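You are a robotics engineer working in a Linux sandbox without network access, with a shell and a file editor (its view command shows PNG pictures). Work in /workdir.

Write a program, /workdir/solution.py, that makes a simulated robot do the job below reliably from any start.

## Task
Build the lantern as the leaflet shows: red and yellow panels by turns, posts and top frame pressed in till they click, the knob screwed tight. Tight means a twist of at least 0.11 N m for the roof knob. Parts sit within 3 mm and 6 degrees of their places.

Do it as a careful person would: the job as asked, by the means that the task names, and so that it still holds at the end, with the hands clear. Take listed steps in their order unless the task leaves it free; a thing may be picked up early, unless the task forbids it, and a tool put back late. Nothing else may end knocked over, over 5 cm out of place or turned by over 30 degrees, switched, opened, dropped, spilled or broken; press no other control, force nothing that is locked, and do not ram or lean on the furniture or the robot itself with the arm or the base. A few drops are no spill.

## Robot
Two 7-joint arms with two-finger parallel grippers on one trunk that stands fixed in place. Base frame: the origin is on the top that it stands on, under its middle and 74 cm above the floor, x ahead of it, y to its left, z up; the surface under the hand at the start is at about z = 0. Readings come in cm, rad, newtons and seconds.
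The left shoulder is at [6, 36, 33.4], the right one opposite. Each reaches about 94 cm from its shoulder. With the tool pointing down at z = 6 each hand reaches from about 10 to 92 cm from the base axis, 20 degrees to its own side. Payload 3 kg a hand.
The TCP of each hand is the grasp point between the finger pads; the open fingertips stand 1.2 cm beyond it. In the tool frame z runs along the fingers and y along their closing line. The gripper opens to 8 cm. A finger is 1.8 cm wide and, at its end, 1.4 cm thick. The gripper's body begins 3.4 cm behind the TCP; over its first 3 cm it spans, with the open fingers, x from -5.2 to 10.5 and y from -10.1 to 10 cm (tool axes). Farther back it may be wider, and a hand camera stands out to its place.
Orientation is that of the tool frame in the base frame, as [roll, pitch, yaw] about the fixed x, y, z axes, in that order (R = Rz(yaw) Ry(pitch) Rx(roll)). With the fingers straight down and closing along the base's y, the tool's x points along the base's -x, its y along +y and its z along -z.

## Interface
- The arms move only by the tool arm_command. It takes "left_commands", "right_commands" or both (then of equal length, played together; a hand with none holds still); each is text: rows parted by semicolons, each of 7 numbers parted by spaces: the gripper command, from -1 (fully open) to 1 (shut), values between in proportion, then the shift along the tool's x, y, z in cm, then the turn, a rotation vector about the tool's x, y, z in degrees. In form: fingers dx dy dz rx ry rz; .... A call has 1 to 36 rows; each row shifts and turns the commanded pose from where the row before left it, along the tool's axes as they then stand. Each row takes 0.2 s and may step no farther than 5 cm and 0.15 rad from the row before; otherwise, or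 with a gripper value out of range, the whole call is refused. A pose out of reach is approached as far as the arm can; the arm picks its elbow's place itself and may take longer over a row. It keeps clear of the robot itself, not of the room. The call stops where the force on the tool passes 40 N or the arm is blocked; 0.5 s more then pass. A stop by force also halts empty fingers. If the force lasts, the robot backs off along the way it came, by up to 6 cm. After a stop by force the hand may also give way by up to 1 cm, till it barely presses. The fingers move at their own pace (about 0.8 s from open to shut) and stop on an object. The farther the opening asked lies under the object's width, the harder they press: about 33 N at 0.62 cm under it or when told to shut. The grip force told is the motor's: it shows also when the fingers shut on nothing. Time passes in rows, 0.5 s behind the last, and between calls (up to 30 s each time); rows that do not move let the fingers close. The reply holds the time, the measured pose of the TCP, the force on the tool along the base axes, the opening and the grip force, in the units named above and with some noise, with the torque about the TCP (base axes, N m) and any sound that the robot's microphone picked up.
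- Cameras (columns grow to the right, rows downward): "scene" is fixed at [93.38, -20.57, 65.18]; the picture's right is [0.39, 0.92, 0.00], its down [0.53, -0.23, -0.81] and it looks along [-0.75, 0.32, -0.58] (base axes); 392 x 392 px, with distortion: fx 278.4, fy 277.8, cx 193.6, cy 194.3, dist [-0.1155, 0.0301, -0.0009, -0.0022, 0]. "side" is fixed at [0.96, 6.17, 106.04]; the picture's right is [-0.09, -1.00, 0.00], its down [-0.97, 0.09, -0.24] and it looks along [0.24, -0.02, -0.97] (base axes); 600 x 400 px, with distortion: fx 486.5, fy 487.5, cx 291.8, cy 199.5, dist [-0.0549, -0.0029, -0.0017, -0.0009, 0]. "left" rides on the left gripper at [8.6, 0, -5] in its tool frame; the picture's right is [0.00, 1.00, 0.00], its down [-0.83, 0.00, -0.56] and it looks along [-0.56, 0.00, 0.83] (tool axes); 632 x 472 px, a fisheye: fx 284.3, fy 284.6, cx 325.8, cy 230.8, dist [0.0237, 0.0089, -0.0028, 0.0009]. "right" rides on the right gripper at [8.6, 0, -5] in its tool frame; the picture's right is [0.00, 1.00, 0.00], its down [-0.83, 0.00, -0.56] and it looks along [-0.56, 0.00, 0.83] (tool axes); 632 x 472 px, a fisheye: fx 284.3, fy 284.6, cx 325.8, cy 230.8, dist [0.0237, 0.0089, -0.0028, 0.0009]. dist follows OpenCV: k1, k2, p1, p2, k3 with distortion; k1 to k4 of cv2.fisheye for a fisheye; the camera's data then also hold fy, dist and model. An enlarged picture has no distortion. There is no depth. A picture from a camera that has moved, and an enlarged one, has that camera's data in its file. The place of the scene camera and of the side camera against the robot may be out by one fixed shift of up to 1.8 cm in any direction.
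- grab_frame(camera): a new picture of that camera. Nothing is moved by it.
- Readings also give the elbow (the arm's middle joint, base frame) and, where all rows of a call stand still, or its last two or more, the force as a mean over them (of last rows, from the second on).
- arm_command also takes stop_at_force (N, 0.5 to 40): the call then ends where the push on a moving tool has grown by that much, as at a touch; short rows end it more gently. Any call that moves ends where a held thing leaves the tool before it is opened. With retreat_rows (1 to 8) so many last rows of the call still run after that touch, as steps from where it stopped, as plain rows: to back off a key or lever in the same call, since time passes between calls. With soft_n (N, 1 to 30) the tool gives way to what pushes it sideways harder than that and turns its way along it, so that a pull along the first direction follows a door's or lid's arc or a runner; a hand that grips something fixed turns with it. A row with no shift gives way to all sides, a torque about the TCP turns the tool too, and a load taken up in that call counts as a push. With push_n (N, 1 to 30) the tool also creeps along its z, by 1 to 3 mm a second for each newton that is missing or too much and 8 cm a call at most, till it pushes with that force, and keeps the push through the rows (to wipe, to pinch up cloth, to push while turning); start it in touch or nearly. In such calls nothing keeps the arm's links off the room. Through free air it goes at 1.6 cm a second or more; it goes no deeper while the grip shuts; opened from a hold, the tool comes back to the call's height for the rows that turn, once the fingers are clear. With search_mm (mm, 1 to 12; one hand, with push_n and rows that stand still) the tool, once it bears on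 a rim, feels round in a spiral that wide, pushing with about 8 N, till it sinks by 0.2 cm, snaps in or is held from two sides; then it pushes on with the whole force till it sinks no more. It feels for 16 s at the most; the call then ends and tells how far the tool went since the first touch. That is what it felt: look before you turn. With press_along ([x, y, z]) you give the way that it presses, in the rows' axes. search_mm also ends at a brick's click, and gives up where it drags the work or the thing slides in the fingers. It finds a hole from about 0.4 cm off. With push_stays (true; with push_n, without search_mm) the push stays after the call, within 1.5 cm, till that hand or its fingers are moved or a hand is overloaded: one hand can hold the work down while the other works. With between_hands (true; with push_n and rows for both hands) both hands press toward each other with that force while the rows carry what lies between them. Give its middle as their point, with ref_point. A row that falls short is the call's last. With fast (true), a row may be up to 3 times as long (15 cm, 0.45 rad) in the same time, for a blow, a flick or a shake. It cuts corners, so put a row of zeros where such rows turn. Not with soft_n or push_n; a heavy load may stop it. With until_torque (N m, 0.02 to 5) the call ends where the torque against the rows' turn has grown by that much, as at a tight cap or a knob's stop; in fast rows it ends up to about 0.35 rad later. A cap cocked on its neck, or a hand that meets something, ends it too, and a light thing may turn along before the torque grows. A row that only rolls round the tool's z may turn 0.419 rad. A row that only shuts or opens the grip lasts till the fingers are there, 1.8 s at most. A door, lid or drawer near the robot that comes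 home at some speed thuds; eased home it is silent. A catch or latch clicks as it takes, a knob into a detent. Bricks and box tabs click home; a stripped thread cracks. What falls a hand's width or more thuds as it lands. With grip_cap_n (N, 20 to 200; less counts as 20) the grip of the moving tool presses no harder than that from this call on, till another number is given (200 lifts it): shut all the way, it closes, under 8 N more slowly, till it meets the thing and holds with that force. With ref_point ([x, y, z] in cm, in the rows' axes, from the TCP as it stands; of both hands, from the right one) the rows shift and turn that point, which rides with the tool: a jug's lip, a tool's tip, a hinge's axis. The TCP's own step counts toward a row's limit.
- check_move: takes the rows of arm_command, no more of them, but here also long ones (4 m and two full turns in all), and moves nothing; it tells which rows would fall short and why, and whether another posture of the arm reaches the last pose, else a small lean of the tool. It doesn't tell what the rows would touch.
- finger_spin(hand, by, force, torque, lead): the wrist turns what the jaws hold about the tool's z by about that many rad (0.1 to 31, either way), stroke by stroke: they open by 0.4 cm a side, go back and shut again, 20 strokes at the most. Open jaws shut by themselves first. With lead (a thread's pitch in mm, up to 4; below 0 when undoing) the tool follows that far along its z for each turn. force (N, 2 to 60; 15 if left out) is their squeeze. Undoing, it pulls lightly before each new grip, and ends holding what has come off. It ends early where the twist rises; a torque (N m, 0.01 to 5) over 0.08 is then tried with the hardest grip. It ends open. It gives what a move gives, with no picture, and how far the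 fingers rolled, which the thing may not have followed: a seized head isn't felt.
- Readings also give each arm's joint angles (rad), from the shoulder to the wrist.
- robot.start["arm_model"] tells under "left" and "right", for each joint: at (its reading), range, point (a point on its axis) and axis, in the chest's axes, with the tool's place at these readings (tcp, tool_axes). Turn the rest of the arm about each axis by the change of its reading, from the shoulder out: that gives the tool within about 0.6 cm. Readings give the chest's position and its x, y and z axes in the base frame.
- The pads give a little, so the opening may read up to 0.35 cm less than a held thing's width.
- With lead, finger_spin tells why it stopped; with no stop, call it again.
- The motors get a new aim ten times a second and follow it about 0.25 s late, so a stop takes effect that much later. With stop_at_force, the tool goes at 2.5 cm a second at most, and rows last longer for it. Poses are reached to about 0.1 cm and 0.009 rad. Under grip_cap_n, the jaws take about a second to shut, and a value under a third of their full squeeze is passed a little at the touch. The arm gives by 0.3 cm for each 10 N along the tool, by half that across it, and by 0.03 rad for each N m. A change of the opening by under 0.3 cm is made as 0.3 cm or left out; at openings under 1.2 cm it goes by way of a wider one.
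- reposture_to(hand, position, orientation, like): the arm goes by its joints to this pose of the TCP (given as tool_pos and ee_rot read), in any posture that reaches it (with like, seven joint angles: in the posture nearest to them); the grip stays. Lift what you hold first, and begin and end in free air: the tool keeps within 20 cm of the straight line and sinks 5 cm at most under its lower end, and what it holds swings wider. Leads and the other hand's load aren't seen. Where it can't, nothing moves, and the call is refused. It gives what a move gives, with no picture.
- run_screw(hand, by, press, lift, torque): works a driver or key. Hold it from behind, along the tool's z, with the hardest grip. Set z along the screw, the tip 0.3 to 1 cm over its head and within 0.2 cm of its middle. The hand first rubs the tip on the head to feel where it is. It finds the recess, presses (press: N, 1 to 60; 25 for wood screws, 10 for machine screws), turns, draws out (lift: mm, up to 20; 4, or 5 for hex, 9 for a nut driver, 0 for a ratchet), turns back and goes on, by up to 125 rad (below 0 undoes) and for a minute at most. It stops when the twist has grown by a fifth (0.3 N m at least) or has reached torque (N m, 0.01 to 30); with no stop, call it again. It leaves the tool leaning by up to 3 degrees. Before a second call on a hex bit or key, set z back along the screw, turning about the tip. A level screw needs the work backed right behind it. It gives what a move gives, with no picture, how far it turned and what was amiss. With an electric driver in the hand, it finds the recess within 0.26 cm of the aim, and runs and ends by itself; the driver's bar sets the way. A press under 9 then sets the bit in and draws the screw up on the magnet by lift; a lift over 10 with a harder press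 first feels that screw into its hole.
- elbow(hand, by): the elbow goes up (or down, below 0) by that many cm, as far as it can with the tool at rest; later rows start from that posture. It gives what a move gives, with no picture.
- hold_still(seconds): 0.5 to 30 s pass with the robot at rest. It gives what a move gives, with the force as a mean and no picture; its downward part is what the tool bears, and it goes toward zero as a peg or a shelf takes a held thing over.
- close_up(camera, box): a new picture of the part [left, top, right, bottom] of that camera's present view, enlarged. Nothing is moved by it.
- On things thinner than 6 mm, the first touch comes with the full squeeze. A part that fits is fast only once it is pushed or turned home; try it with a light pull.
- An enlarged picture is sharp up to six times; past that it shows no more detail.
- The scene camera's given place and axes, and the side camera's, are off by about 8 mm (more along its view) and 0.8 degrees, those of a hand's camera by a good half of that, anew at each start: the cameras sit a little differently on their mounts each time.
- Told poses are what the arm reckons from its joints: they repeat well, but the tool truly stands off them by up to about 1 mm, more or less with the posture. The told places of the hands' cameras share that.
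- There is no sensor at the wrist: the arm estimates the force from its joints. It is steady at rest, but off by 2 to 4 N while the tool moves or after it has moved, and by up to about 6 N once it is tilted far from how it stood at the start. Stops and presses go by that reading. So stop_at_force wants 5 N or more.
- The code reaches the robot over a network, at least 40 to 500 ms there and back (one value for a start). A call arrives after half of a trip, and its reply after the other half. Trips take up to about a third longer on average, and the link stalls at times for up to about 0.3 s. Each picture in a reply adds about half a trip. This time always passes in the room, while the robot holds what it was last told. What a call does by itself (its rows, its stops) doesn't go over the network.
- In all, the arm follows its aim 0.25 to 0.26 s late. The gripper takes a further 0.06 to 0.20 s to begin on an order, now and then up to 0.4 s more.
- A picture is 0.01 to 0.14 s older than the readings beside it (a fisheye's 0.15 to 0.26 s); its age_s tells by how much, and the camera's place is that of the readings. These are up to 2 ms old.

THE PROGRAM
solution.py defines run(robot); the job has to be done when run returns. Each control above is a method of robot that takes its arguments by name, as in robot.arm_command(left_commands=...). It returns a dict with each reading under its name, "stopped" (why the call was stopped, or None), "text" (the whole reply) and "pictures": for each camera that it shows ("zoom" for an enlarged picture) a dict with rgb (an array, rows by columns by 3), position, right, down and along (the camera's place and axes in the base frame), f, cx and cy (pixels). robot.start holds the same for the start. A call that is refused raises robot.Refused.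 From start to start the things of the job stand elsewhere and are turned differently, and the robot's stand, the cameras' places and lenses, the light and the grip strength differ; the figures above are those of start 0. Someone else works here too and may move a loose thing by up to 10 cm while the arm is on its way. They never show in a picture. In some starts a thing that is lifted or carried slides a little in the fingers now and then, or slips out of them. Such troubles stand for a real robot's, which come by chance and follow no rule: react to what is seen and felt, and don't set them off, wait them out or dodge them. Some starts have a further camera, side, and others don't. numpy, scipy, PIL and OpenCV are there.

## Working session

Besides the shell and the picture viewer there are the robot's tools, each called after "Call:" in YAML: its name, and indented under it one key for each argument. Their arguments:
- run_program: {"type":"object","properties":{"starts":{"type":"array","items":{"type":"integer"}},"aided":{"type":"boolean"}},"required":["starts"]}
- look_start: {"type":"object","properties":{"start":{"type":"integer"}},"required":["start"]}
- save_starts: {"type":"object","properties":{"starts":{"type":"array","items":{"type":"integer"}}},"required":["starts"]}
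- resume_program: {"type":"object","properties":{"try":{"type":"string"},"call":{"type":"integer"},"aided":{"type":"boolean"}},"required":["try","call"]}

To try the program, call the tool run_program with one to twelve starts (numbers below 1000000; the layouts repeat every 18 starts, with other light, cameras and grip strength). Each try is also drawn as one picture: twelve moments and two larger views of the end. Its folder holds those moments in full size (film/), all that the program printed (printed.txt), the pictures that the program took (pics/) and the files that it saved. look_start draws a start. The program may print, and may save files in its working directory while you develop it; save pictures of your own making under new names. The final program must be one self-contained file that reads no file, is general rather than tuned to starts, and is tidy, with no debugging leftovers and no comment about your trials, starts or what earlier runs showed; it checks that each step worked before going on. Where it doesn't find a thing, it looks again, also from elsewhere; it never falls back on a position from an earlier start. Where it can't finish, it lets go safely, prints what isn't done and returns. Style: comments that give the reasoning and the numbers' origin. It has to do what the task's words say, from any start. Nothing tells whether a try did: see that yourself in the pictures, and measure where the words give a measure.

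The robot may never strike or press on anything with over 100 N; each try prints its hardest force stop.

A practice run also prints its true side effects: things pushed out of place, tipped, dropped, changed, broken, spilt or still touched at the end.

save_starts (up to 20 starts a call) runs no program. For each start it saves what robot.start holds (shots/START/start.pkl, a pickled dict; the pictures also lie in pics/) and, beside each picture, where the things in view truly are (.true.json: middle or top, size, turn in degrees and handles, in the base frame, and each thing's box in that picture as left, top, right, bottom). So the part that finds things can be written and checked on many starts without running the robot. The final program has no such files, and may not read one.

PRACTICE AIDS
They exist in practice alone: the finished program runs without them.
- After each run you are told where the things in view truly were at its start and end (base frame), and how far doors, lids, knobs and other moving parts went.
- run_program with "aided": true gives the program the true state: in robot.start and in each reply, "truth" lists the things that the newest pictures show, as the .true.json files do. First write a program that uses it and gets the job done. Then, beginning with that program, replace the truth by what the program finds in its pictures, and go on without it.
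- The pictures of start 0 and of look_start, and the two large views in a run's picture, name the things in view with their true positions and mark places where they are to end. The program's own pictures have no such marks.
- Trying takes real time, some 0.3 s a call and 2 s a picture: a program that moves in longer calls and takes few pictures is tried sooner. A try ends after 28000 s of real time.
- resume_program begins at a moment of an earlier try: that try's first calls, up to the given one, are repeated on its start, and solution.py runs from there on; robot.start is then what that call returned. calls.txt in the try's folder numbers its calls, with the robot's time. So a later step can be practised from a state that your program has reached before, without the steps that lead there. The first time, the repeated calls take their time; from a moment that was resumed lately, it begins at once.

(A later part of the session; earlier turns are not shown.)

```bash
cd /workdir; cat src/5_arm.py
```

```text
# ------------------------------------------------------------------------------------------------
# The hand's shape, and the arms
# ------------------------------------------------------------------------------------------------

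OPEN = 8.0
SHOULDER_HEIGHT = 33.4
# The robot's fixed parts: the two arm pedestals with their shoulders, and the mast with its foot
# and bracket.
PEDESTALS = np.vstack([balls(lattice([6], [-36, 36], np.arange(3, 36, 4)), 8.0),
                       balls(lattice([1], [-36, 36], [3, 8]), 8.0),
                       balls(lattice([6], [-36, 36], [SHOULDER_HEIGHT - 2]), 12.1)])
MAST = np.vstack([balls(lattice([0], [0], [2, 3]), 5.6), balls(lattice([0], [0], [7]), 3.5),
                  balls(lattice(np.arange(-9, 3, 1.5), [-1.5, 1.5], [10]), 2.0),
                  balls(np.linspace([-2.4, 0, 12], [-9.3, 1.3, 60], 25), 3.0)])


def downward(yaw, pitch=0.0):
    """Fingers down and camera toward -x, then pitched so that the camera rises, then yawed."""
    return turn("z", yaw) @ turn("y", 180 + pitch)


def hand_boxes(width):
    """The hand as boxes in the tool frame: rows of middle and half size."""
    inner = width / 2
    spans = [(-1.7, 1.7, -10.2, 10.2, -5.0, -3.4), (-2.3, 2.3, -10.2, 10.2, -10.3, -5.0),      # palm
             (-5.2, -2.3, -1.7, 1.7, -8.5, -4.5), (2.3, 7.5, -1.5, 1.5, -10.3, -6.5),          # bracket
             (7.5, 11.0, -1.5, 1.5, -8.5, -4.4), (-4.4, 4.4, -4.4, 4.4, -18.0, -10.3)]         # camera, flange
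    for near, far, low, high in ((0.0, 1.4, -0.9, 1.2), (0.1, 2.0, -2.0, -0.9), (0.3, 2.6, -3.4, -2.0)):
        spans += [(-0.9, 0.9, inner + near, inner + far, low, high),
                  (-0.9, 0.9, -inner - far, -inner - near, low, high)]
    spans = np.array(spans, np.float32)
    return (spans[:, ::2] + spans[:, 1::2]) / 2, (spans[:, 1::2] - spans[:, ::2]) / 2


def finger_spheres(width):
    return np.array([[x, side * (width / 2 + out), z, 0.7] for side in (-1, 1) for x in (-0.35, 0.35)
                     for out, z in ((0.7, 0.6), (0.7, -0.3), (1.2, -1.2), (1.7, -2.1), (1.9, -3.0))])


def hand_gaps(tools, width, spheres):
    """For each tool pose the least distance from the hand to the spheres; at most 10."""
    gaps = np.full(len(tools), 10.0)
    for k in range(0, len(tools), 50):
        batch = tools[k:k + 50]
        near = spheres[(length(spheres[:, None, :3] - batch[:, :3, 3]).min(1) < 22 + spheres[:, 3])]
        if len(near):
            local = apply(inverse(batch), near[:, :3]).astype(np.float32)
            for middle, half in zip(*hand_boxes(width)):
                outside = np.maximum(np.abs(local - middle) - half, 0)
                gaps[k:k + 50] = np.minimum(gaps[k:k + 50], (np.sqrt(np.einsum("ijk,ijk->ij", outside, outside))
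                                                             - near[:, 3]).min(1))
    return gaps


def pedestal_room(tools):
    """How much nearer to its pedestals the robot would let the hand come. Its own guard keeps the
    palm 14.5 cm from their axes, and the camera 12.7 cm."""
    points = apply(tools, np.array([[0, -6, -5.1], [0, 0, -5.1], [0, 6, -5.1], [8.6, 0, -7.1]]))
    distances = np.hypot(points[..., 0] - 6, np.abs(points[..., 1]) - 36)
    return (np.where(points[..., 2] < 50, distances, 30) - [14.5, 14.5, 14.5, 12.7]).min(1)


def lowest(tools, width):
    """The height of the hand's lowest point."""
    middles, halves = hand_boxes(width)
    return (apply(tools, middles)[..., 2] - np.abs(tools[:, 2, :3]) @ halves.T).min(1)


def sphere_gap(these, those):
    if not len(these) or not len(those):
        return np.inf
    return (cdist(these[:, :3], those[:, :3]) - these[:, 3:] - those[:, 3]).min()


def raised(pose, height):
    return shift(0, 0, height) @ pose


def backed(tool, distance):
    """The tool pose drawn back, halfway between straight up and along its fingers."""
    return shift(*distance * unit(UP - tool[:3, 2])) @ tool


def rows_through(poses, fingers):
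    """The command rows that lead through the poses."""
    steps = [step_between(np.eye(4), inverse(a) @ b) for a, b in zip(poses, poses[1:])]
    return [" ".join(f"{v:.4f}" for v in (fingers, *step[:3], *np.degrees(step[3:]))) for step in steps]


class Link:
    """The line to the robot. It keeps the newest readings and counts the clicks heard."""

    def __init__(self, robot):
        self.robot, self.readings, self.clicks = robot, dict(robot.start), 0

    def call(self, control, **arguments):
        reply = getattr(self.robot, control)(**arguments)
        self.readings.update(reply)
        self.count = getattr(self, "count", 0) + 1; watch(control, arguments, reply)  #DEV
        if control != "check_move" and (reply["stopped"] or "heard" in reply["text"] or "reach" in reply["text"]): note("   !", self.count, control, [r[:110] for r in reply["text"].splitlines() if r.startswith(("stopped", "heard")) or "reach" in r])  #DEV
        self.clicks += any(row.startswith("heard") and ("snap" in row or "click" in row)
                           for row in reply["text"].splitlines())
        return reply


class Arm:
    # Ranges (rad) of the joints that limit this job: elbow, wrist pitch and wrist roll.
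    ELBOW, PITCH, ROLL = (0.105, 3.037), (-0.576, 3.124), (-3.648, 2.077)

    def __init__(self, link, name):
        self.link, self.name = link, name
        self.side = 1 if name == "left" else -1
        self.shoulder = np.array([6.0, 36.0 * self.side, SHOULDER_HEIGHT])
        self.fingers = -1.0
        self.way_back = []      # the poses by which it came into a tight place, last first
        self.mount, self.table = np.zeros(6), None
        self.lens = View(link.robot.start["pictures"][name], self.mount)
        self.camera = inverse(self.pose) @ self.lens.told

    def reading(self, name):
        return np.array(self.link.readings[f"{self.name}_{name}"], float)

    @property
    def pose(self):
        pose = shift(*self.reading("tool_pos"))
        pose[:3, :3] = Rotation.from_euler("xyz", self.reading("ee_rot")).as_matrix()
        return pose

    @property
    def width(self):
        return float(self.reading("gripper_width"))

    @property
    def shut(self):
        return self.fingers == 1

    # ---- kinematics; the link lengths are those of robot.start["arm_model"]

    @property
    def spheres(self):
        """The arm as it stands, from the shoulder to the fingers."""
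        flange = self.pose @ shift(0, 0, -20.7)
        wrist = flange @ turn("z", self.side * np.degrees(self.reading("joint angles")[6])) @ shift(8.8)
        bones = [self.shoulder, self.reading("elbow"), wrist[:3, 3], flange[:3, 3], apply(self.pose, -12 * UP[None])[0]]
        palm = apply(self.pose, np.vstack([lattice([0], [-8, -4, 0, 4, 8], [-6.5]), [[9, 0, -6.5], [0, 0, -2]]]))
        return np.vstack([balls(np.linspace(a, b, 6), 6.0) for a, b in zip(bones, bones[1:])]
                         + [balls(palm, 3.0), moved_balls(self.pose, finger_spheres(self.width))])

    def postures(self, tools):
        """The easiest posture for each tool pose: its strain (infinite if there is none), the
        wrist's roll, and points along the wrist and forearm. With the roll given, the other joints
        follow in closed form, so all rolls are tried."""
        rolls = np.linspace(*self.ROLL, 67)[1:-1]
        wrists = tools[:, None] @ np.array([shift(0, 0, -20.7) @ turn("z", self.side * np.degrees(roll)) @ shift(8.8)
                                            for roll in rolls])
        axes, centres = wrists[..., :3, :3], wrists[..., :3, 3]
        x, y, z = np.einsum("nkij,nki->jnk", axes, self.shoulder - centres)
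        upper, fore = np.hypot(8.25, 31.6), np.hypot(8.25, 38.4)
        with np.errstate(invalid="ignore"):
            elbow = (np.arctan(8.25 / 31.6) + np.arctan(8.25 / 38.4)
                     + np.arccos((x * x + y * y + z * z - upper ** 2 - fore ** 2) / (2 * upper * fore)))
            out = 8.25 * (1 - np.cos(elbow)) + 31.6 * np.sin(elbow)
            back = -8.25 * np.sin(elbow) - 31.6 * np.cos(elbow) - 38.4
            twist = -np.arcsin(y / out)
        pitch = (np.arctan2(out * np.cos(twist), back) - np.arctan2(x, z) + 1.5) % (2 * np.pi) - 1.5
        across = 8.25 * np.cos(twist)
        local = np.stack([across * np.cos(pitch) + 38.4 * np.sin(pitch), -8.25 * np.sin(twist),
                          across * np.sin(pitch) - 38.4 * np.cos(pitch)], -1)
        elbows = centres + np.einsum("nkij,nkj->nki", axes, local)
        rise = (elbows[..., 2] - SHOULDER_HEIGHT) / upper
        spare = np.minimum.reduce([self.ELBOW[1] - elbow, elbow - 0.6, pitch - self.PITCH[0], self.PITCH[1] - pitch,
                                   np.broadcast_to(np.minimum(rolls - self.ROLL[0], self.ROLL[1] - rolls), x.shape),
                                   rise + 0.1])
        strain = 3 * np.clip(1 - spare / 0.4, 0, 1) ** 2 + 0.4 * twist ** 2 + 0.6 * (1 - rise)
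        strain = np.where(spare > 0, strain, np.inf)
        best = np.arange(len(tools)), np.argmin(strain, 1)
        wrist, flange = centres[best], apply(tools, -20.7 * UP[None])[:, 0]
        links = [flange, (flange + wrist) / 2] + [wrist + part * (elbows[best] - wrist) for part in (0, 0.15, 0.3, 0.5)]
        return strain[best], rolls[best[1]], np.nan_to_num(np.stack(links, 1))

    def attitude(self, pose, roll):
        """The pose as position, lean and yaw. The yaw counts on past a half turn as the wrist's roll
        does, so that going straight between two attitudes never crosses the roll's end stop."""
        axis = np.cross(-UP, pose[:3, 2])
        lean = unit(axis) * np.radians(angle_between(-UP, pose[:3, 2]))
        yaw = heading(Rotation.from_rotvec(-lean).apply(-pose[:3, 0]))
        expected = heading(pose[:3, 3] - self.shoulder) + self.side * np.degrees(roll)
        return np.r_[pose[:3, 3], lean, expected + wrapped(yaw - expected)]

    def swing(self, start, goal, roll=None):
        """Poses from start to goal, turning the way round that the wrist allows."""
        rolls = self.postures(np.array([start, goal]))[1]
        first, last = self.attitude(start, rolls[0] if roll is None else roll), self.attitude(goal, rolls[1])
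        steps = 1 + int(max(abs(last[6] - first[6]) / 40, np.degrees(length(last[3:6] - first[3:6])) / 25))
        return [nudged(downward(key[6]), key[:6]) for key in np.linspace(first, last, steps + 1)[1:]]

    # ---- moving

    def reaches(self, path):
        """Asks the robot, whose own reckoning of its joints and its body has the last word."""
        try:
            rows = ";".join(rows_through([self.pose, *path], self.fingers))
            return "fall short" not in self.link.call("check_move", **{f"{self.name}_commands": rows})["text"]
        except self.link.robot.Refused:
            return False

    def follow(self, path, **options):
        """Goes through the poses; returns why it ended early, or None. The rows start from the
        measured pose, so each move also takes out the error that the one before left."""
        rows = rows_through(subdivided([self.pose, *path], 4.5, 7.5), self.fingers)
        for k in range(0, len(rows), 36):
            reply = self.link.call("arm_command", **{f"{self.name}_commands": ";".join(rows[k:k + 36])}, **options)
            if reply["stopped"] or "out of reach" in reply["text"]:
                return reply["stopped"] or "out of reach"
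        return None

    def roll_room(self):
        """How far the wrist can still roll clockwise, in degrees, keeping 40 from its end stop."""
        roll = self.reading("joint angles")[6]
        return np.degrees(roll - self.ROLL[0] if self.side > 0 else self.ROLL[1] - roll) - 40

    def roll(self, degrees, pace=22, pause=0, **options):
        """Rolls round the tool's axis by `pace` degrees a row, after a pause of so many rows.
        Returns how far the hand has turned clockwise, and whether it was stopped."""
        count, start = 1 + int(abs(degrees) / pace), heading(self.pose[:3, 0])
        rows = [f"{self.fingers:.4f} 0 0 0 0 0 {angle:.4f}" for angle in [0] * pause + [degrees / count] * count]
        reply = self.link.call("arm_command", **{f"{self.name}_commands": ";".join(rows)}, **options)
        return degrees / 2 + wrapped(start - heading(self.pose[:3, 0]) - degrees / 2), bool(reply["stopped"])

    def snatch(self, distance):
        """Draws the hand back along its fingers in a single fast row."""
        row = f"{self.fingers:.4f} 0 0 {-distance:.4f} 0 0 0"
        self.link.call("arm_command", **{f"{self.name}_commands": row}, fast=True)

    def is_at(self, pose):
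        error = step_between(self.pose, pose)
        return length(error[:3]) < 1.5 and length(error[3:]) < 0.1

    def settle(self, pose, within=0.035):
        """Joint friction leaves a move up to 0.1 cm aside. That repeats when the hand comes down
        the same way again, so it can be taken out, and stays out as the hand goes on down."""
        for _ in range(4):
            error = step_between(self.pose, pose)
            note("    settle", error)  #DEV
            if length(error[:2]) < within and length(error[3:]) < 0.006:
                break
            self.follow([raised(pose, 1.0), pose])

    @property
    def twisted(self):
        """Passing near its own shoulder, the arm swings its elbow out sideways and leaves it there."""
        return abs(self.reading("joint angles")[2]) > 0.6

    def reposture(self, pose):
        """Goes to the pose by the joints, ending with the elbow up. The hand has to be high in free air."""
        facing = -self.side * np.radians(heading(pose[:3, 3] - self.shoulder))
        like = [facing, 0.0, 0.0, 2.3, 0.0, 1.0, self.postures(pose[None])[1][0]]
        try:
            self.link.call("reposture_to", hand=self.name, position=[float(v) for v in pose[:3, 3]],
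                           orientation=[float(v) for v in Rotation.from_matrix(pose[:3, :3]).as_euler("xyz")],
                           like=[float(v) for v in like])
        except self.link.robot.Refused as refusal:
            print(f"The {self.name} arm keeps its posture: {refusal}")

    def rest(self):
        """A picture is up to 0.26 s older than its readings, so the arm must have come to rest."""
        self.link.call("hold_still", seconds=0.5)

    def set_width(self, width):
        self.fingers = 1 - width / 4
        self.follow([self.pose])

    # ---- looking

    def picture(self, reply, name, blockers):
        view = View(reply["pictures"][name], self.mount)
        self.link.pictures = getattr(self.link, "pictures", 0) + 1; view.number, view.truth, view.tool = self.link.pictures, reply.get("truth"), self.pose  #DEV
        view.blockers = np.vstack([moved_balls(self.pose, finger_spheres(self.width)), blockers])
        view.palm = (self.pose @ turn("y", -68))[:3, 0]     # it begins 70 degrees from the fingers' direction
        return view

    def glance(self, blockers=NO_BALLS):
        return self.picture(self.link.call("grab_frame", camera=self.name), self.name, blockers)

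    def zoom(self, points, blockers=NO_BALLS):
        """An enlarged picture that holds the points. It shows at most 50 px to the cm, as the
        models are true only to about 0.03 cm, and at most the sixfold size (a box of 105 px)."""
        local = apply(inverse(self.pose @ self.camera @ nudged(np.eye(4), self.mount)), points)
        pixels, size = self.lens.pixels(local), np.array(self.lens.rgb.shape[1::-1])
        low, high = np.clip(pixels.min(0), 0, size), np.clip(pixels.max(0), 0, size)
        finest = size[0] / 2 * self.lens.picture["f"] / length(local.mean(0)) / 50
        half = np.clip(max((high - low).max() / 2 + 15, finest), 53, 190)
        middle = np.clip((low + high) / 2, half, size - half)
        box = [int(v) for v in (*(middle - half), *(middle + half))]
        return self.picture(self.link.call("close_up", camera=self.name, box=box), "zoom", blockers)
```

```bash
cd /workdir; sed -n 282,395p src/6_planner.py
```

```text
        costs += 0.1 * (distances - near) + 10 * (1 - thing.kind.facing(thing.pose, eyes))
        costs += crowding(hand_gaps(tools, OPEN, obstacles), 2.5, 5.0)
        for view in earlier:
            costs += [0.15 * max(0, 40 - angle_between(eye - thing.middle, view.eye - thing.middle)) for eye in eyes]
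        if holder:
            costs[holder.side * (thing.middle[1] - tools[:, 1, 3]) < 12] = np.inf
        options = []
        for arm in (arm for arm in self.arms if arm is not holder):
            total = costs + self.costs(arm, tools, OPEN, obstacles) + (arm not in self.busy)
            options += [(cost, arm, tool) for cost, tool in zip(total, tools)]
        return self.first_reachable(options)[0]

    def go_and_see_lean(self, slot, earlier):
        """Brings a hand camera to a place, other than the earlier ones, from which a panel of the
        finished lantern shows slantwise and under the roof's edge. Returns its arm."""
        lantern, obstacles = self.table.lantern, self.obstacles()
        panel, blockers = lantern.pose @ slot, np.vstack([self.obstacles(lantern), PEDESTALS, self.around(slot)])
        points = apply(panel, lattice([-1.9, 1.9], [0], [2, 4, 6, 8, 10]))
        # The camera may be rolled, and have the panel anywhere from 10 to 40 degrees off the fingers' direction.
        aims = np.array([turn("z", roll) @ turn("y", off) @ shift(*-self.arms[0].camera[:3, 3])
                         for roll in range(0, 360, 30) for off in (10, 40)])
        tools, costs = [], []
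        for slant, pitch, distance in lattice([-54, -46, -38, 38, 46, 54], [45, 58, 70, 82], [17, 23, 30]):
            sight = shift(*points.mean(0)) @ downward(heading(-panel[:3, 1]) + slant, pitch) @ shift(0, 0, -distance)
            eye = sight[:3, 3]
            # How far the edges that show move across the picture as the panel leans.
            plain = length(points[~hidden(eye, points, blockers), 2]) * np.sin(np.radians(abs(slant))) / distance
            tools += list(sight @ aims)
            costs += [2 / (plain + 0.01) + 3 * sum(length(eye - view.eye) < 8 for view in earlier)] * len(aims)
        tools = np.array(tools)
        costs += crowding(hand_gaps(tools, OPEN, obstacles), 1.5, 4.0)
        tools, costs = tools[costs < 20], costs[costs < 20]
        options = []
        for arm in self.arms:
            total = costs + self.costs(arm, tools, OPEN, obstacles) + (arm not in self.busy)
            options += [(cost, arm, tool) for cost, tool in zip(total, tools)]
        return self.first_reachable(options)[0]

    def around(self, slot):
        """The lantern's spheres, but for those of the panel in this slot."""
        return moved_balls(self.table.lantern.pose, self.table.lantern.kind.without(slot).spheres)

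    def go_to_nudge(self, slot, lean):
        """Brings a hand before a panel. Returns its arm, and the tool pose in which one of the open
        fingers has pushed the panel to this inward lean. There is little room between roof, leaflet
        and mast, so many poses are tried."""
        face = self.table.lantern.pose @ slot @ turn("x", -lean) @ shift(0, -0.15)
        inward, obstacles = face[:3, 1], np.vstack([self.obstacles(self.table.lantern), self.around(slot)])
        # Swing, pitch and roll of the hand, and where on the panel it pushes. Lower down it would shove the lantern.
        draws = RANDOM.uniform([-55, 38, -35, -0.8, 5.0], [55, 70, 35, 0.8, 7.0], (4000, 5))
        tools = np.array([downward(heading(-inward) + swing, pitch) @ turn("z", roll + 180 * (k % 4 == 0))
                          for k, (swing, pitch, roll, _, _) in enumerate(draws)])
        corners = apply(tools, lattice([-0.9, 0.9], [-OPEN / 2 - 1.4, OPEN / 2 + 1.4], [1.2]))
        leading = corners[np.arange(len(tools)), np.argmax(corners @ inward, 1)]
        tools[:, :3, 3] = apply(face, np.c_[draws[:, 3], np.zeros(len(draws)), draws[:, 4]]) - leading
        tools = tools[hand_gaps(tools, OPEN, obstacles) > 0.15]
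        options = []
        for arm in self.arms:
            costs = np.maximum(*(self.costs(arm, tools @ shift(0, 0, -back), OPEN, obstacles) for back in (0, RUN_UP)))
            options += [(cost + (arm not in self.busy), arm, tool) for cost, tool in zip(costs, tools)]
        return self.first_reachable(options, RUN_UP)

    # ---- grips and goals

    def picks(self, thing, *without):
        """Ways to take the thing, with their costs; they have no goal yet."""
        kind, obstacles = thing.kind, self.obstacles(thing, *without)
        if isinstance(kind, Panel) and abs(thing.pose[2, 1]) > 0.9:
            # A flat panel is only 0.3 cm thick, so the fingertips may touch what it lies on.
            obstacles[obstacles[:, 2] + obstacles[:, 3] < thing.middle[2] + 0.4, 3] -= 0.45
        pose, fallen = thing.pose if kind.period else squared(thing.pose), thing.pose[2, 2] < 0.9
        # A light part that lies free turns into line as the jaws close, so they may come askew.
        slews = (0, -15, 15, -30, 30) if kind in (KNOB, POST) and abs(pose[2, 2]) < 0.3 else (0,)
        # What lies on another thing may leave the fingertips only 0.3 cm to go past its middle.
        depths = (np.inf, 0.3) if fallen and kind.small else (np.inf,)
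        found = []
        for grip, slew, depth in itertools.product(kind.grips + (kind.spare_grips if fallen else []), slews, depths):
            opening = min(OPEN, max(1.4, grip.width + 2 * FINGER_ROOM + 0.06 * abs(slew)))
            turned = shift(*thing.middle) @ turn("z", slew) @ shift(*-thing.middle) @ pose
            spun = np.array([turned @ turn("z", spin) @ grip.frame for spin in grip.spins])
            tilts = np.array([downward(0, tilt) for tilt in range(-180, 180, 10 if in_the_open(pose) else 5)])
            tools = (spun @ tilts[:, None]).reshape(-1, 4, 4)
            # A low part is taken as deep as the top under it lets the fingertips go; a flat one
            # with the fingertips on that top.
            floor = self.table.floor(tools[:, :3, 3])
            floor += 0.15 * (tools[:, 2, 3] > floor + 0.4)
            if tools[0, 2, 3] - depth < floor[0] + 0.2 and np.isfinite(depth):
                continue
            lift = np.maximum(0, np.maximum(floor, tools[:, 2, 3] - depth) - lowest(tools, opening))
            tools[:, 2, 3] += lift
            slant = np.abs(tools[:, 2, 1])
            fits = np.flatnonzero((lift < 1.4) & (slant < (0.75 if kind.period else 0.35)) & (tools[:, 2, 2] < 0.1))
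            fits = fits[hand_gaps(tools[fits], opening, thing.spheres) > 0.1]
            if not len(fits):
                continue
            gaps = [hand_gaps(np.array([backed(tool, distance) for tool in tools[fits]]), opening, obstacles)
                    for distance in (2.0, 4.5, LOOK_DISTANCE)]
            on_the_way = crowding(np.min(gaps, axis=0), 0.15, 0.6)
            for arm in self.arms:
                costs = np.full(len(tools), np.inf)
                costs[fits] = self.costs(arm, tools[fits], opening, obstacles) + on_the_way
                costs += grip.cost + 5 * lift + 5 * slant + abs(slew) / 12 + 0.3 * (arm not in self.busy)
                for row in np.arange(len(tools)).reshape(len(tilts), -1):
                    found += [(costs[k], Way(arm, tools[k], inverse(tools[k]) @ turned, grip.width, opening))
                              for k in row[np.argsort(costs[row])[:4]] if np.isfinite(costs[k])]
        return found

    def goals(self, thing, seats):
        """Where the thing may go: groups of (cost, pose, seat), the cheapest first in each.
        Setting it down for a new grip costs extra."""
        kind, extra = thing.kind, 6.0 + 6 * thing.set_down
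        spots = self.free_spots(thing) if kind.small else []
        upright = self.stand_goals(thing) if kind in self.table.stands else self.upright_goals(thing, spots)
        # A panel is laid down again only once it can then be stood up.
```

```bash
cd /workdir; sed -n 1,400p src/7_job.py
```

```text
# ------------------------------------------------------------------------------------------------
# Looking
# ------------------------------------------------------------------------------------------------

CONFIRMED = 0.45    # share of edges; in the right pose, light and shade leave 0.65 to 0.95 of them
CERTAIN = 0.78      # more than a wrong pose can gather from neighbouring edges

# How far a part may be off in the fingers (tool axes; cm, rad) if it has stayed put, and if it has slid.
STAYED = np.r_[0.12, 0.06, 0.1, np.radians([0.4, 1.2, 1.5])]
SLID = np.r_[0.5, 0.06, 0.7, np.radians([0.4, 6, 4])]
# Tool poses (x, y, z, yaw) from which the left camera overlooks the table; the right one's are
# their mirror images. The first three are always taken; the others serve a wider search.
OUTLOOKS = [(38, 34, 36, -15), (38, 29, 36, -90), (34, 24, 36, -175),
            (52, 44, 32, -170), (29, 54, 34, -10), (32, 10, 30, -180), (52, 14, 36, -150)]


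class Eyes:
    """Finds and measures things with the hand cameras, and keeps the table up to date."""

    def __init__(self, arms, table, planner):
        self.arms, self.table, self.planner = arms, table, planner

    def robot_parts(self, arm):
        """What of the robot may stand in this arm's pictures, besides its own fingers."""
        return np.vstack([PEDESTALS, MAST] + [other.spheres for other in self.arms if other is not arm])

    def glance(self, arm, load=NO_BALLS):
        view = arm.glance(np.vstack([self.robot_parts(arm), load]))
        if arm.table is not None:
            view.colours = colour_maps(view, arm.table)
        return view

    def zoom(self, arm, spheres, margin=0.5):
        corners = spheres[:, None, :3] + (spheres[:, None, 3:] + margin) * np.vstack([np.eye(3), -np.eye(3)])
        view = arm.zoom(corners.reshape(-1, 3), self.robot_parts(arm))
        view.colours = colour_maps(view, arm.table)
        return view

    def measure(self, kind, pose, views, sigma, without, load=NO_BALLS, frame=None):
        """Fits a pose, leaving out the edges that the load and all things but one hide."""
        spheres = np.vstack([self.table.spheres(without), load])
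        spheres = spheres[length(spheres[:, :3] - pose[:3, 3]) < 35] * [1, 1, 1, 0.85]
        found, fit = fit_pose(kind, pose, views, sigma, spheres, frame)
        overlay(kind, pose, found, fit, views, sigma, spheres, "" if frame is None else "framed")  #DEV
        return found, fit

    def outlook(self, arm, x, y, z, yaw):
        self.planner.go(arm, shift(x, y * arm.side, z) @ downward(yaw * arm.side))
        arm.rest()
        return self.glance(arm)

    def survey(self):
        """Finds everything, and calibrates the cameras on the way."""
        for arm in self.arms:
            arm.follow([raised(arm.pose, max(0, 37 - arm.pose[2, 3]))])
        views = {}
        for arm in self.arms:
            views[arm] = [self.outlook(arm, *place) for place in OUTLOOKS[:3]]
            arm.table = table_chroma(views[arm])
            for view in views[arm]:
                view.colours = colour_maps(view, arm.table)
        every = [view for arm in self.arms for view in views[arm]]
        self.find_large_things(every)
        for arm in reversed(self.arms):
            self.calibrate(arm)
            for view in views[arm]:
                view.remount(arm.mount)
        base = self.table.lantern.pose
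        self.find_large_things(every)
        self.table.lantern.pose, self.table.lantern.known = base, True
        self.table.read_racks(every)
        for kind in (HOLDER, KNOB, CANDLE):
            # Each is sought anew from close by before it is taken.
            pose, _ = self.table.find(kind, every, rests=kind.rests[:2 if kind is KNOB else 1])
            note("found", kind.name, describe(pose), _)  #DEV
            self.table.things.append(Thing(kind, pose))

    def find_large_things(self, views):
        """The trays lie to either side and the leaflet at the back, all squarely to the robot."""
        self.table.things, square, base = [], (-10, 0, 10), Lantern()
        for kind, area, yaws in ((TRAY, [(15, 55), (0, 55)], square), (TRAY, [(15, 55), (-55, 0)], square),
                                 (LEAFLET, [(50, 90), (-30, 30)], square), (ROOF, Table.AREA, None),
                                 (base, Table.AREA, None), (FRAME, Table.AREA, None)):
            pose, score = self.table.find(kind, views, area, kind.rests[:1], yaws)
            note("found", kind.name, describe(pose), score)  #DEV
            if score < SEEN / 2:
                raise Setback(f"the {kind.name} wasn't found")
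            self.table.things.append(Thing(kind, pose, known=kind in (TRAY, LEAFLET)))
        self.table.lantern = self.table.of(base)[0]

    def calibrate(self, arm):
        """Finds how the camera truly sits on the hand, from the base seen from four sides.

        The base's height is known. A mount error moves the base's apparent place round with the
        hand's yaw, and the far picture tells an error of angle from one of place."""
        base, views, apparent = self.table.lantern, [], []
        for yaw, height, aside in ((-180, 20, (2, 0)), (-90, 14, (0, 0)), (-90, 34, (0, 22)), (0, 17, (-3, 0))):
            x, y = base.pose[:2, 3]
            self.planner.go(arm, shift(x + aside[0], y + aside[1] * arm.side, height) @ downward(yaw * arm.side))
            arm.rest()
            view = self.zoom(arm, base.spheres, 1.5)
            pose, _ = self.table.search(BASE, [view], base).refine(base.pose[None], spread(0.8, 0.5, 0, 3))
            pose, fit = self.measure(BASE, pose, [view], spread(0.4, 0.8, 0.5, 2), base)
            if fit.share < CONFIRMED:
                raise Setback("the base isn't where it was seen")
            views.append(view)
            apparent.append(pose)

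        def placing(values, view):
            return (inverse(view.told @ nudged(np.eye(4), values[:6]))
                    @ nudged(base.pose, [*values[6:8], 0, 0, 0, values[8]]))

        def misses(values):
            holes = circle(6, 2.25, 6)
            return np.concatenate([values / doubt] + [
                (view.pixels(apply(placing(values, view), holes)) - view.project(apply(pose, holes))).ravel()
                for view, pose in zip(views, apparent)])

        doubt = np.r_[spread(0.6, 0.6, 0.5, 0.5), 2, 2, 0.1]
        rough = least_squares(misses, np.zeros(9)).x
        fit = fit_edges(BASE, views, lambda step, view: placing(rough + step, view),
                        np.r_[spread(0.1, 0.1, 0.25, 0.25), 0.1, 0.1, 0.01])
        values = rough + fit.step
        note("mount", arm.name, values, fit.share, fit.doubt)  #DEV
        if fit.share < 0.65:
            raise Setback("the base moved while the camera was calibrated")
        arm.mount = values[:6]
        base.pose = nudged(base.pose, [*values[6:8], 0, 0, 0, values[8]])

    def inspect(self, thing):
        """Measures a thing from two sides, or more if need be, and notes whether it is there.
        Returns the whole pictures."""
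        wholes, zooms = [], []
        for _ in range(4):
            arm = self.planner.go_and_see(thing, wholes)
            arm.rest()
            if self.table.racked(thing) and not wholes and self.sight_loose(arm, thing):
                break
            wholes.append(self.glance(arm))
            if self.table.seek(thing, wholes, around(thing.middle)):
                search = CloseSearch(thing, wholes, self.table)
                candidates = search.candidates()
                thing.found_at(candidates[0][0])
                zooms.append(self.zoom(arm, thing.spheres, 2.0))
                enough = CERTAIN if len(zooms) == 2 else 0.65
                if len(zooms) > 1 and self.identify(thing, zooms, search, candidates) > enough:
                    break
            elif len(wholes) > 1:       # from one side alone, it may be hidden or edge-on
                break
        return wholes

    def identify(self, thing, zooms, search, candidates):
        """Finds how the thing lies. Colours leave some of that open, so the likely poses are tried
        on the edges in turn. Returns the share of them that the pictures confirm."""
        kind, fits = thing.kind, []

        def merit(entry):
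            # A part seldom comes to stand on its head.
            pose, fit = entry
            return fit.count * fit.share * (1 if pose[2, 2] > -0.5 else 0.85)

        for start, sigma in candidates:
            middle = shift(*Thing(kind, start).middle)
            fits += [self.measure(kind, start @ twin, zooms, sigma, thing, frame=middle)
                     for twin in (STANDING, *kind.twins)]
            pose, fit = max(fits, key=merit)
            if fit.share > CERTAIN:
                break
        thing.found_at(pose)
        thing.known = fit.share > CONFIRMED and search.scores(pose[None])[0] > SEEN
        note("identify", kind.name, describe(pose), fit.share, search.scores(pose[None])[0], "#%d" % _N[0])  #DEV
        return fit.share

    def locate(self, thing):
        """Looks where the thing should be, then over the whole table from more and more places.
        Returns whether it was found."""
        places = [(arm, place) for place in OUTLOOKS for arm in self.arms]
        places.sort(key=lambda entry: entry[0].side * thing.middle[1] < 0)
        if thing.perch is not None and self.sight_perched(thing):
            return True
        views = self.inspect(thing)
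        while places and not thing.known:
            views += [self.outlook(arm, *place) for arm, place in places[:3]]
            del places[:3]
            if self.table.seek(thing, views, Table.AREA):
                views += self.inspect(thing)
        return thing.known

    def sight_perched(self, thing):
        """Whether a part that fell over its seat has stayed there, in it or askew on it."""
        kind, seated, fallen, wholes, zooms = thing.kind, thing.perch, thing.pose, [], []
        thing.pose = seated
        for _ in range(2):
            arm = self.planner.go_and_see(thing, wholes)
            arm.rest()
            wholes.append(self.glance(arm))
            zooms.append(self.zoom(arm, thing.spheres, 2.0 if kind.small else 5.0))
        search = self.table.search(kind, wholes, thing, self.table.lantern)
        starts = [seated, raised(seated, kind.fitting.depth)]
        starts += [search.refine(starts[1][None], spread(2, 1, 10, 15), 10)[0] for _ in range(3)]
        shown = Upper(kind, kind.fitting.depth * kind.small)
        pose, fit = max((self.measure(shown, start, zooms, spread(0.3, 0.3, 3, 3), thing) for start in starts),
                        key=lambda entry: entry[1].share * entry[1].count)
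        note("perched", kind.name, describe(pose), fit.share, fit.count)  #DEV
        thing.known, thing.perch = fit.share > 0.65 and fit.count > 30, None
        thing.pose = pose if thing.known else fallen
        return thing.known

    def sight_loose(self, arm, thing):
        """Takes the thing's pose as this arm's own camera has it; returns whether it is there."""
        kind = thing.kind
        view = self.zoom(arm, thing.spheres, 1.0)
        if self.table.racked(thing):
            # It can lean a little in its stand, a panel only sideways.
            sigma = np.r_[0.35, 0.35, 0.05, np.radians([1.5, 0.3 if kind.period else 1.5, 1.5])]
            pose, fit = self.measure(Upper(kind, 1.7), thing.pose, [view], sigma, thing)
        else:
            pose, fit = self.measure(kind, thing.pose, [view], spread(0.25, 0.05, 0.5, 2), thing)
        thing.known = fit.share > CONFIRMED
        if thing.known:
            thing.pose = pose
        return thing.known

    def sight_hold(self, arm, thing, hold, doubtful):
        """The held part's pose in the tool frame. The jaws centre it, but it may have slid along
        them. From the hand's own camera a slide can look like a tilt, so when in doubt the other
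        hand's camera looks too."""
        kind, tool = thing.kind, arm.pose
        held = Thing(kind, tool @ hold)
        views = [self.zoom(arm, held.spheres)]
        pose, fit = self.measure(kind, held.pose, views, STAYED, thing, frame=tool)
        if fit.share < CERTAIN or doubtful:
            views = [self.zoom(arm, held.spheres, 2.0)] + self.sight_from_beside(arm, held)
            fits = [self.measure(kind, held.pose, views, STAYED, thing, frame=tool)]
            fits += [self.measure(kind, raised(held.pose, -drop), views, SLID, thing, frame=tool) for drop in (0, 1.5)]
            slid = max(fits[1:], key=lambda entry: entry[1].share)
            pose, _ = slid if slid[1].share > max(fits[0][1].share + 0.05, CONFIRMED) else fits[0]
        return inverse(tool) @ pose

    def sight_from_beside(self, holder, thing):
        """The other hand's picture of a held thing, in a list; that is empty if it can't get one."""
        try:
            arm = self.planner.go_and_see(thing, holder=holder)
            arm.rest()
            views = [self.zoom(arm, thing.spheres, 2.5)]
        except Setback:
            views = []
        self.planner.use(holder)
        return views

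    def sight_lantern(self, arm, held, load):
        """Measures the lantern afresh, since it stands loose and each push may shift it."""
        lantern = self.table.lantern
        spheres = lantern.spheres
        view = self.zoom(arm, spheres[spheres[:, 2] > lantern.kind.shown[0][1][2, 3]])
        sigma = spread(0.2, 0.08, 0.2, 1.5) if lantern.known else spread(0.5, 0.08, 0.2, 8)
        pose, fit = self.measure(lantern.kind, lantern.pose, [view], sigma, held, load)
        lantern.known = fit.share > CONFIRMED and fit.count > 25
        if not lantern.known:
            pose, score = self.table.find(lantern.kind, [self.glance(arm, load)], around(lantern.middle),
                                          without=[lantern, held])
            note("lantern?", describe(pose), score)  #DEV
            if score < SEEN:
                return
        lantern.found_at(pose)

    def sight_slot(self, arm, held, stand, load):
        """A slot leaves 0.05 cm to each side, less than an arm is off from one posture to another.
        So it is measured from where the arm is now, unless its neighbours hide it."""
        view = self.zoom(arm, moved_balls(stand, SLOT.spheres))
        pose, fit = self.measure(SLOT, stand, [view], spread(0.15, 0.02, 0.1, 0.7), held, load)
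        return pose if fit.share > 0.65 and fit.count > 15 else stand

    def sight_seated(self, arm, thing):
        """Whether a part that has been let go in its seat is there."""
        kind, sunk = thing.kind, thing.kind.fitting.depth * (thing.pose[2, 3] < BASE.top)
        sigma = np.r_[0.1, 0.05, 0.1, np.radians([3, 0.3, 0.5])] if kind.period else spread(0.12, 0.25, 1, 1)
        pose, fit = self.measure(Upper(kind, sunk), thing.pose, [self.zoom(arm, thing.spheres)], sigma, thing)
        return fit.share > CONFIRMED and length(pose[:3, 3] - thing.pose[:3, 3]) < 0.6

    def sight_flank(self, arm):
        """Measures the finished lantern from the side, and returns the picture. The round roof
        hasn't told how the lantern is turned, so all turns are tried if the last known doesn't fit."""
        lantern, fits = self.table.lantern, []
        arm.rest()
        posts = [moved_balls(pose, POST.spheres) for kind, pose in lantern.pieces if kind is POST]
        view = self.zoom(arm, np.vstack(posts), 1.5)
        before = lantern.pose
        for yaw in sorted(range(-24, 31, 6), key=abs):
            lantern.pose = before @ turn("z", yaw)
            fits.append(self.measure(Flank(lantern.kind.parts), lantern.pose, [view], spread(0.3, 0.08, 0.2, 3), None))
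            if fits[-1][1].share > 0.55:
                break
        pose, fit = max(fits, key=lambda entry: entry[1].share)
        lantern.known = fit.share > CONFIRMED
        lantern.pose = pose if lantern.known else before
        if not lantern.known:
            raise Setback("the lantern can't be made out")
        return view

    def sight_leans(self):
        """How far each panel leans inward, by the number of its slot. A picture that is taken for
        one panel may show the next one well enough too."""
        lantern, leans, views = self.table.lantern, {}, []
        for wanted in (k for k in list(range(6)) * 3 if k not in leans):
            views.append(self.sight_flank(self.planner.go_and_see_lean(SLOTS[wanted], views)))
            for k, panel in enumerate(lantern.pose @ np.array(SLOTS)):
                slant = angle_between(-panel[:3, 1], (views[-1].eye - panel[:3, 3]) * [1, 1, 0])
                if k not in leans and 30 < slant < 62:
                    lean = lean_shown(views[-1], panel, self.planner.around(SLOTS[k]) * [1, 1, 1, 0.85])
                    if lean is not None:
                        leans[k] = lean
        return leans


# ------------------------------------------------------------------------------------------------
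# Handling
# ------------------------------------------------------------------------------------------------

# The knob sinks 0.61 cm on a thread of 1 mm pitch. It is twisted to twice the 0.11 N m asked for,
# as the wrist's torque is known only to about 0.1 N m.
THREAD_DEPTH, THREAD_TURN, TWIST = 0.61, 2200, 0.22
STROKE = 224        # degrees; the wrist can roll that far, and it fills one call
PUSH, GIVE = 20, 4  # N; so pressed down, the lantern rocks only from 9 N across the knob


class Builder:
    def __init__(self, robot):
        self.link, self.table = Link(robot), Table()
        self.arms = [Arm(self.link, "left"), Arm(self.link, "right")]
        self.planner = Planner(self.arms, self.table)
        self.eyes = Eyes(self.arms, self.table, self.planner)
        self.held = None        # the way of the part that is in a hand

    def pick(self, thing, way):
        """Takes the thing up. Its pose stays that of the place it came from."""
        arm, kind = way.arm, thing.kind
        arm.fingers = -1.0
        before = thing.pose
        self.planner.go(arm, self.planner.lookout(thing, way))
        arm.rest()
        if not self.eyes.sight_loose(arm, thing):
            raise Setback(f"the {kind.name} isn't where it was")
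        tool = thing.pose @ inverse(before) @ way.tool
        if self.table.racked(thing):
            self.table.remember_stand(thing)
        approach, outs = [backed(tool, LOOK_DISTANCE), tool], self.planner.ways_out(arm, tool, CRUISE, (thing, way))
        if not any(arm.reaches(approach + out) for out in outs) and not self.planner.delivers(thing, way, approach):
            raise Setback(f"in this posture the arm couldn't lift the {kind.name} out")
        arm.fingers = 1 - way.opening / 4
        arm.follow([backed(tool, LOOK_DISTANCE), backed(tool, 4.5)], stop_at_force=12)
        arm.settle(backed(tool, 4.5), 0.08)
        arm.follow([tool], stop_at_force=12)
        if length(arm.pose[:3, 3] - tool[:3, 3]) > 0.35:
            raise Setback(f"the hand met something on its way to the {kind.name}")
        arm.settle(tool, 0.08)
        if isinstance(kind, Panel) and abs(thing.pose[2, 1]) > 0.9:
            arm.follow([raised(tool, -0.5)], stop_at_force=6)       # lying flat, it needs all the hold there is
        off = (inverse(arm.pose) @ tool)[:3, 3] * [1, 0, 1]
        arm.set_width(0)
        note("gripped", kind.name, arm.width, off)  #DEV
        if not max(0.12, way.width - 0.45) < arm.width < way.width + 0.5:
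            arm.set_width(way.opening)
            thing.fell_at(thing.middle)
            raise Setback(f"the {kind.name} wasn't caught")
        thing.pose = tool @ way.hold
        self.held = way._replace(hold=shift(*off) @ way.hold)

    def check_hold(self, thing):
        """Raises a setback if the part has slipped out. It is then sought under the hand."""
        way, kind = self.held, thing.kind
        if way.arm.width < 0.5 * way.width:
            self.held, way.arm.fingers = None, -1.0
            thing.fell_at(Thing(kind, way.arm.pose @ way.hold).middle)
            if way.seat is not None and length((thing.middle - way.goal[:3, 3])[:2]) < (4 if kind.small else 9):
                thing.perch = way.goal
            raise Setback(f"the {kind.name} slipped out")

    def carry(self, thing, goal):
        arm = self.held.arm
        try:
            step = step_between(arm.pose, goal)
            short = [raised(arm.pose, step[2]), goal]
            if length(step[:2]) < 5 and length(step[3:]) < 0.15 and arm.reaches(short):
                arm.follow(short)
            else:
                self.planner.travel(arm, goal, (thing, self.held))
            arm.rest()
        finally:
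            self.check_hold(thing)

    def aim(self, thing, doubtful=False):
        """Hovers by the goal, and measures both the part in the fingers and the lantern."""
        arm, kind, lantern = self.held.arm, thing.kind, self.table.lantern
        for attempt in range(3):
            way = self.held
            hover = raised(way.goal, kind.fitting.hover) @ inverse(way.hold)
            if way.seat is not None and kind in (FRAME, ROOF):
                # These hide the lantern under them, so it is sighted past their side.
```

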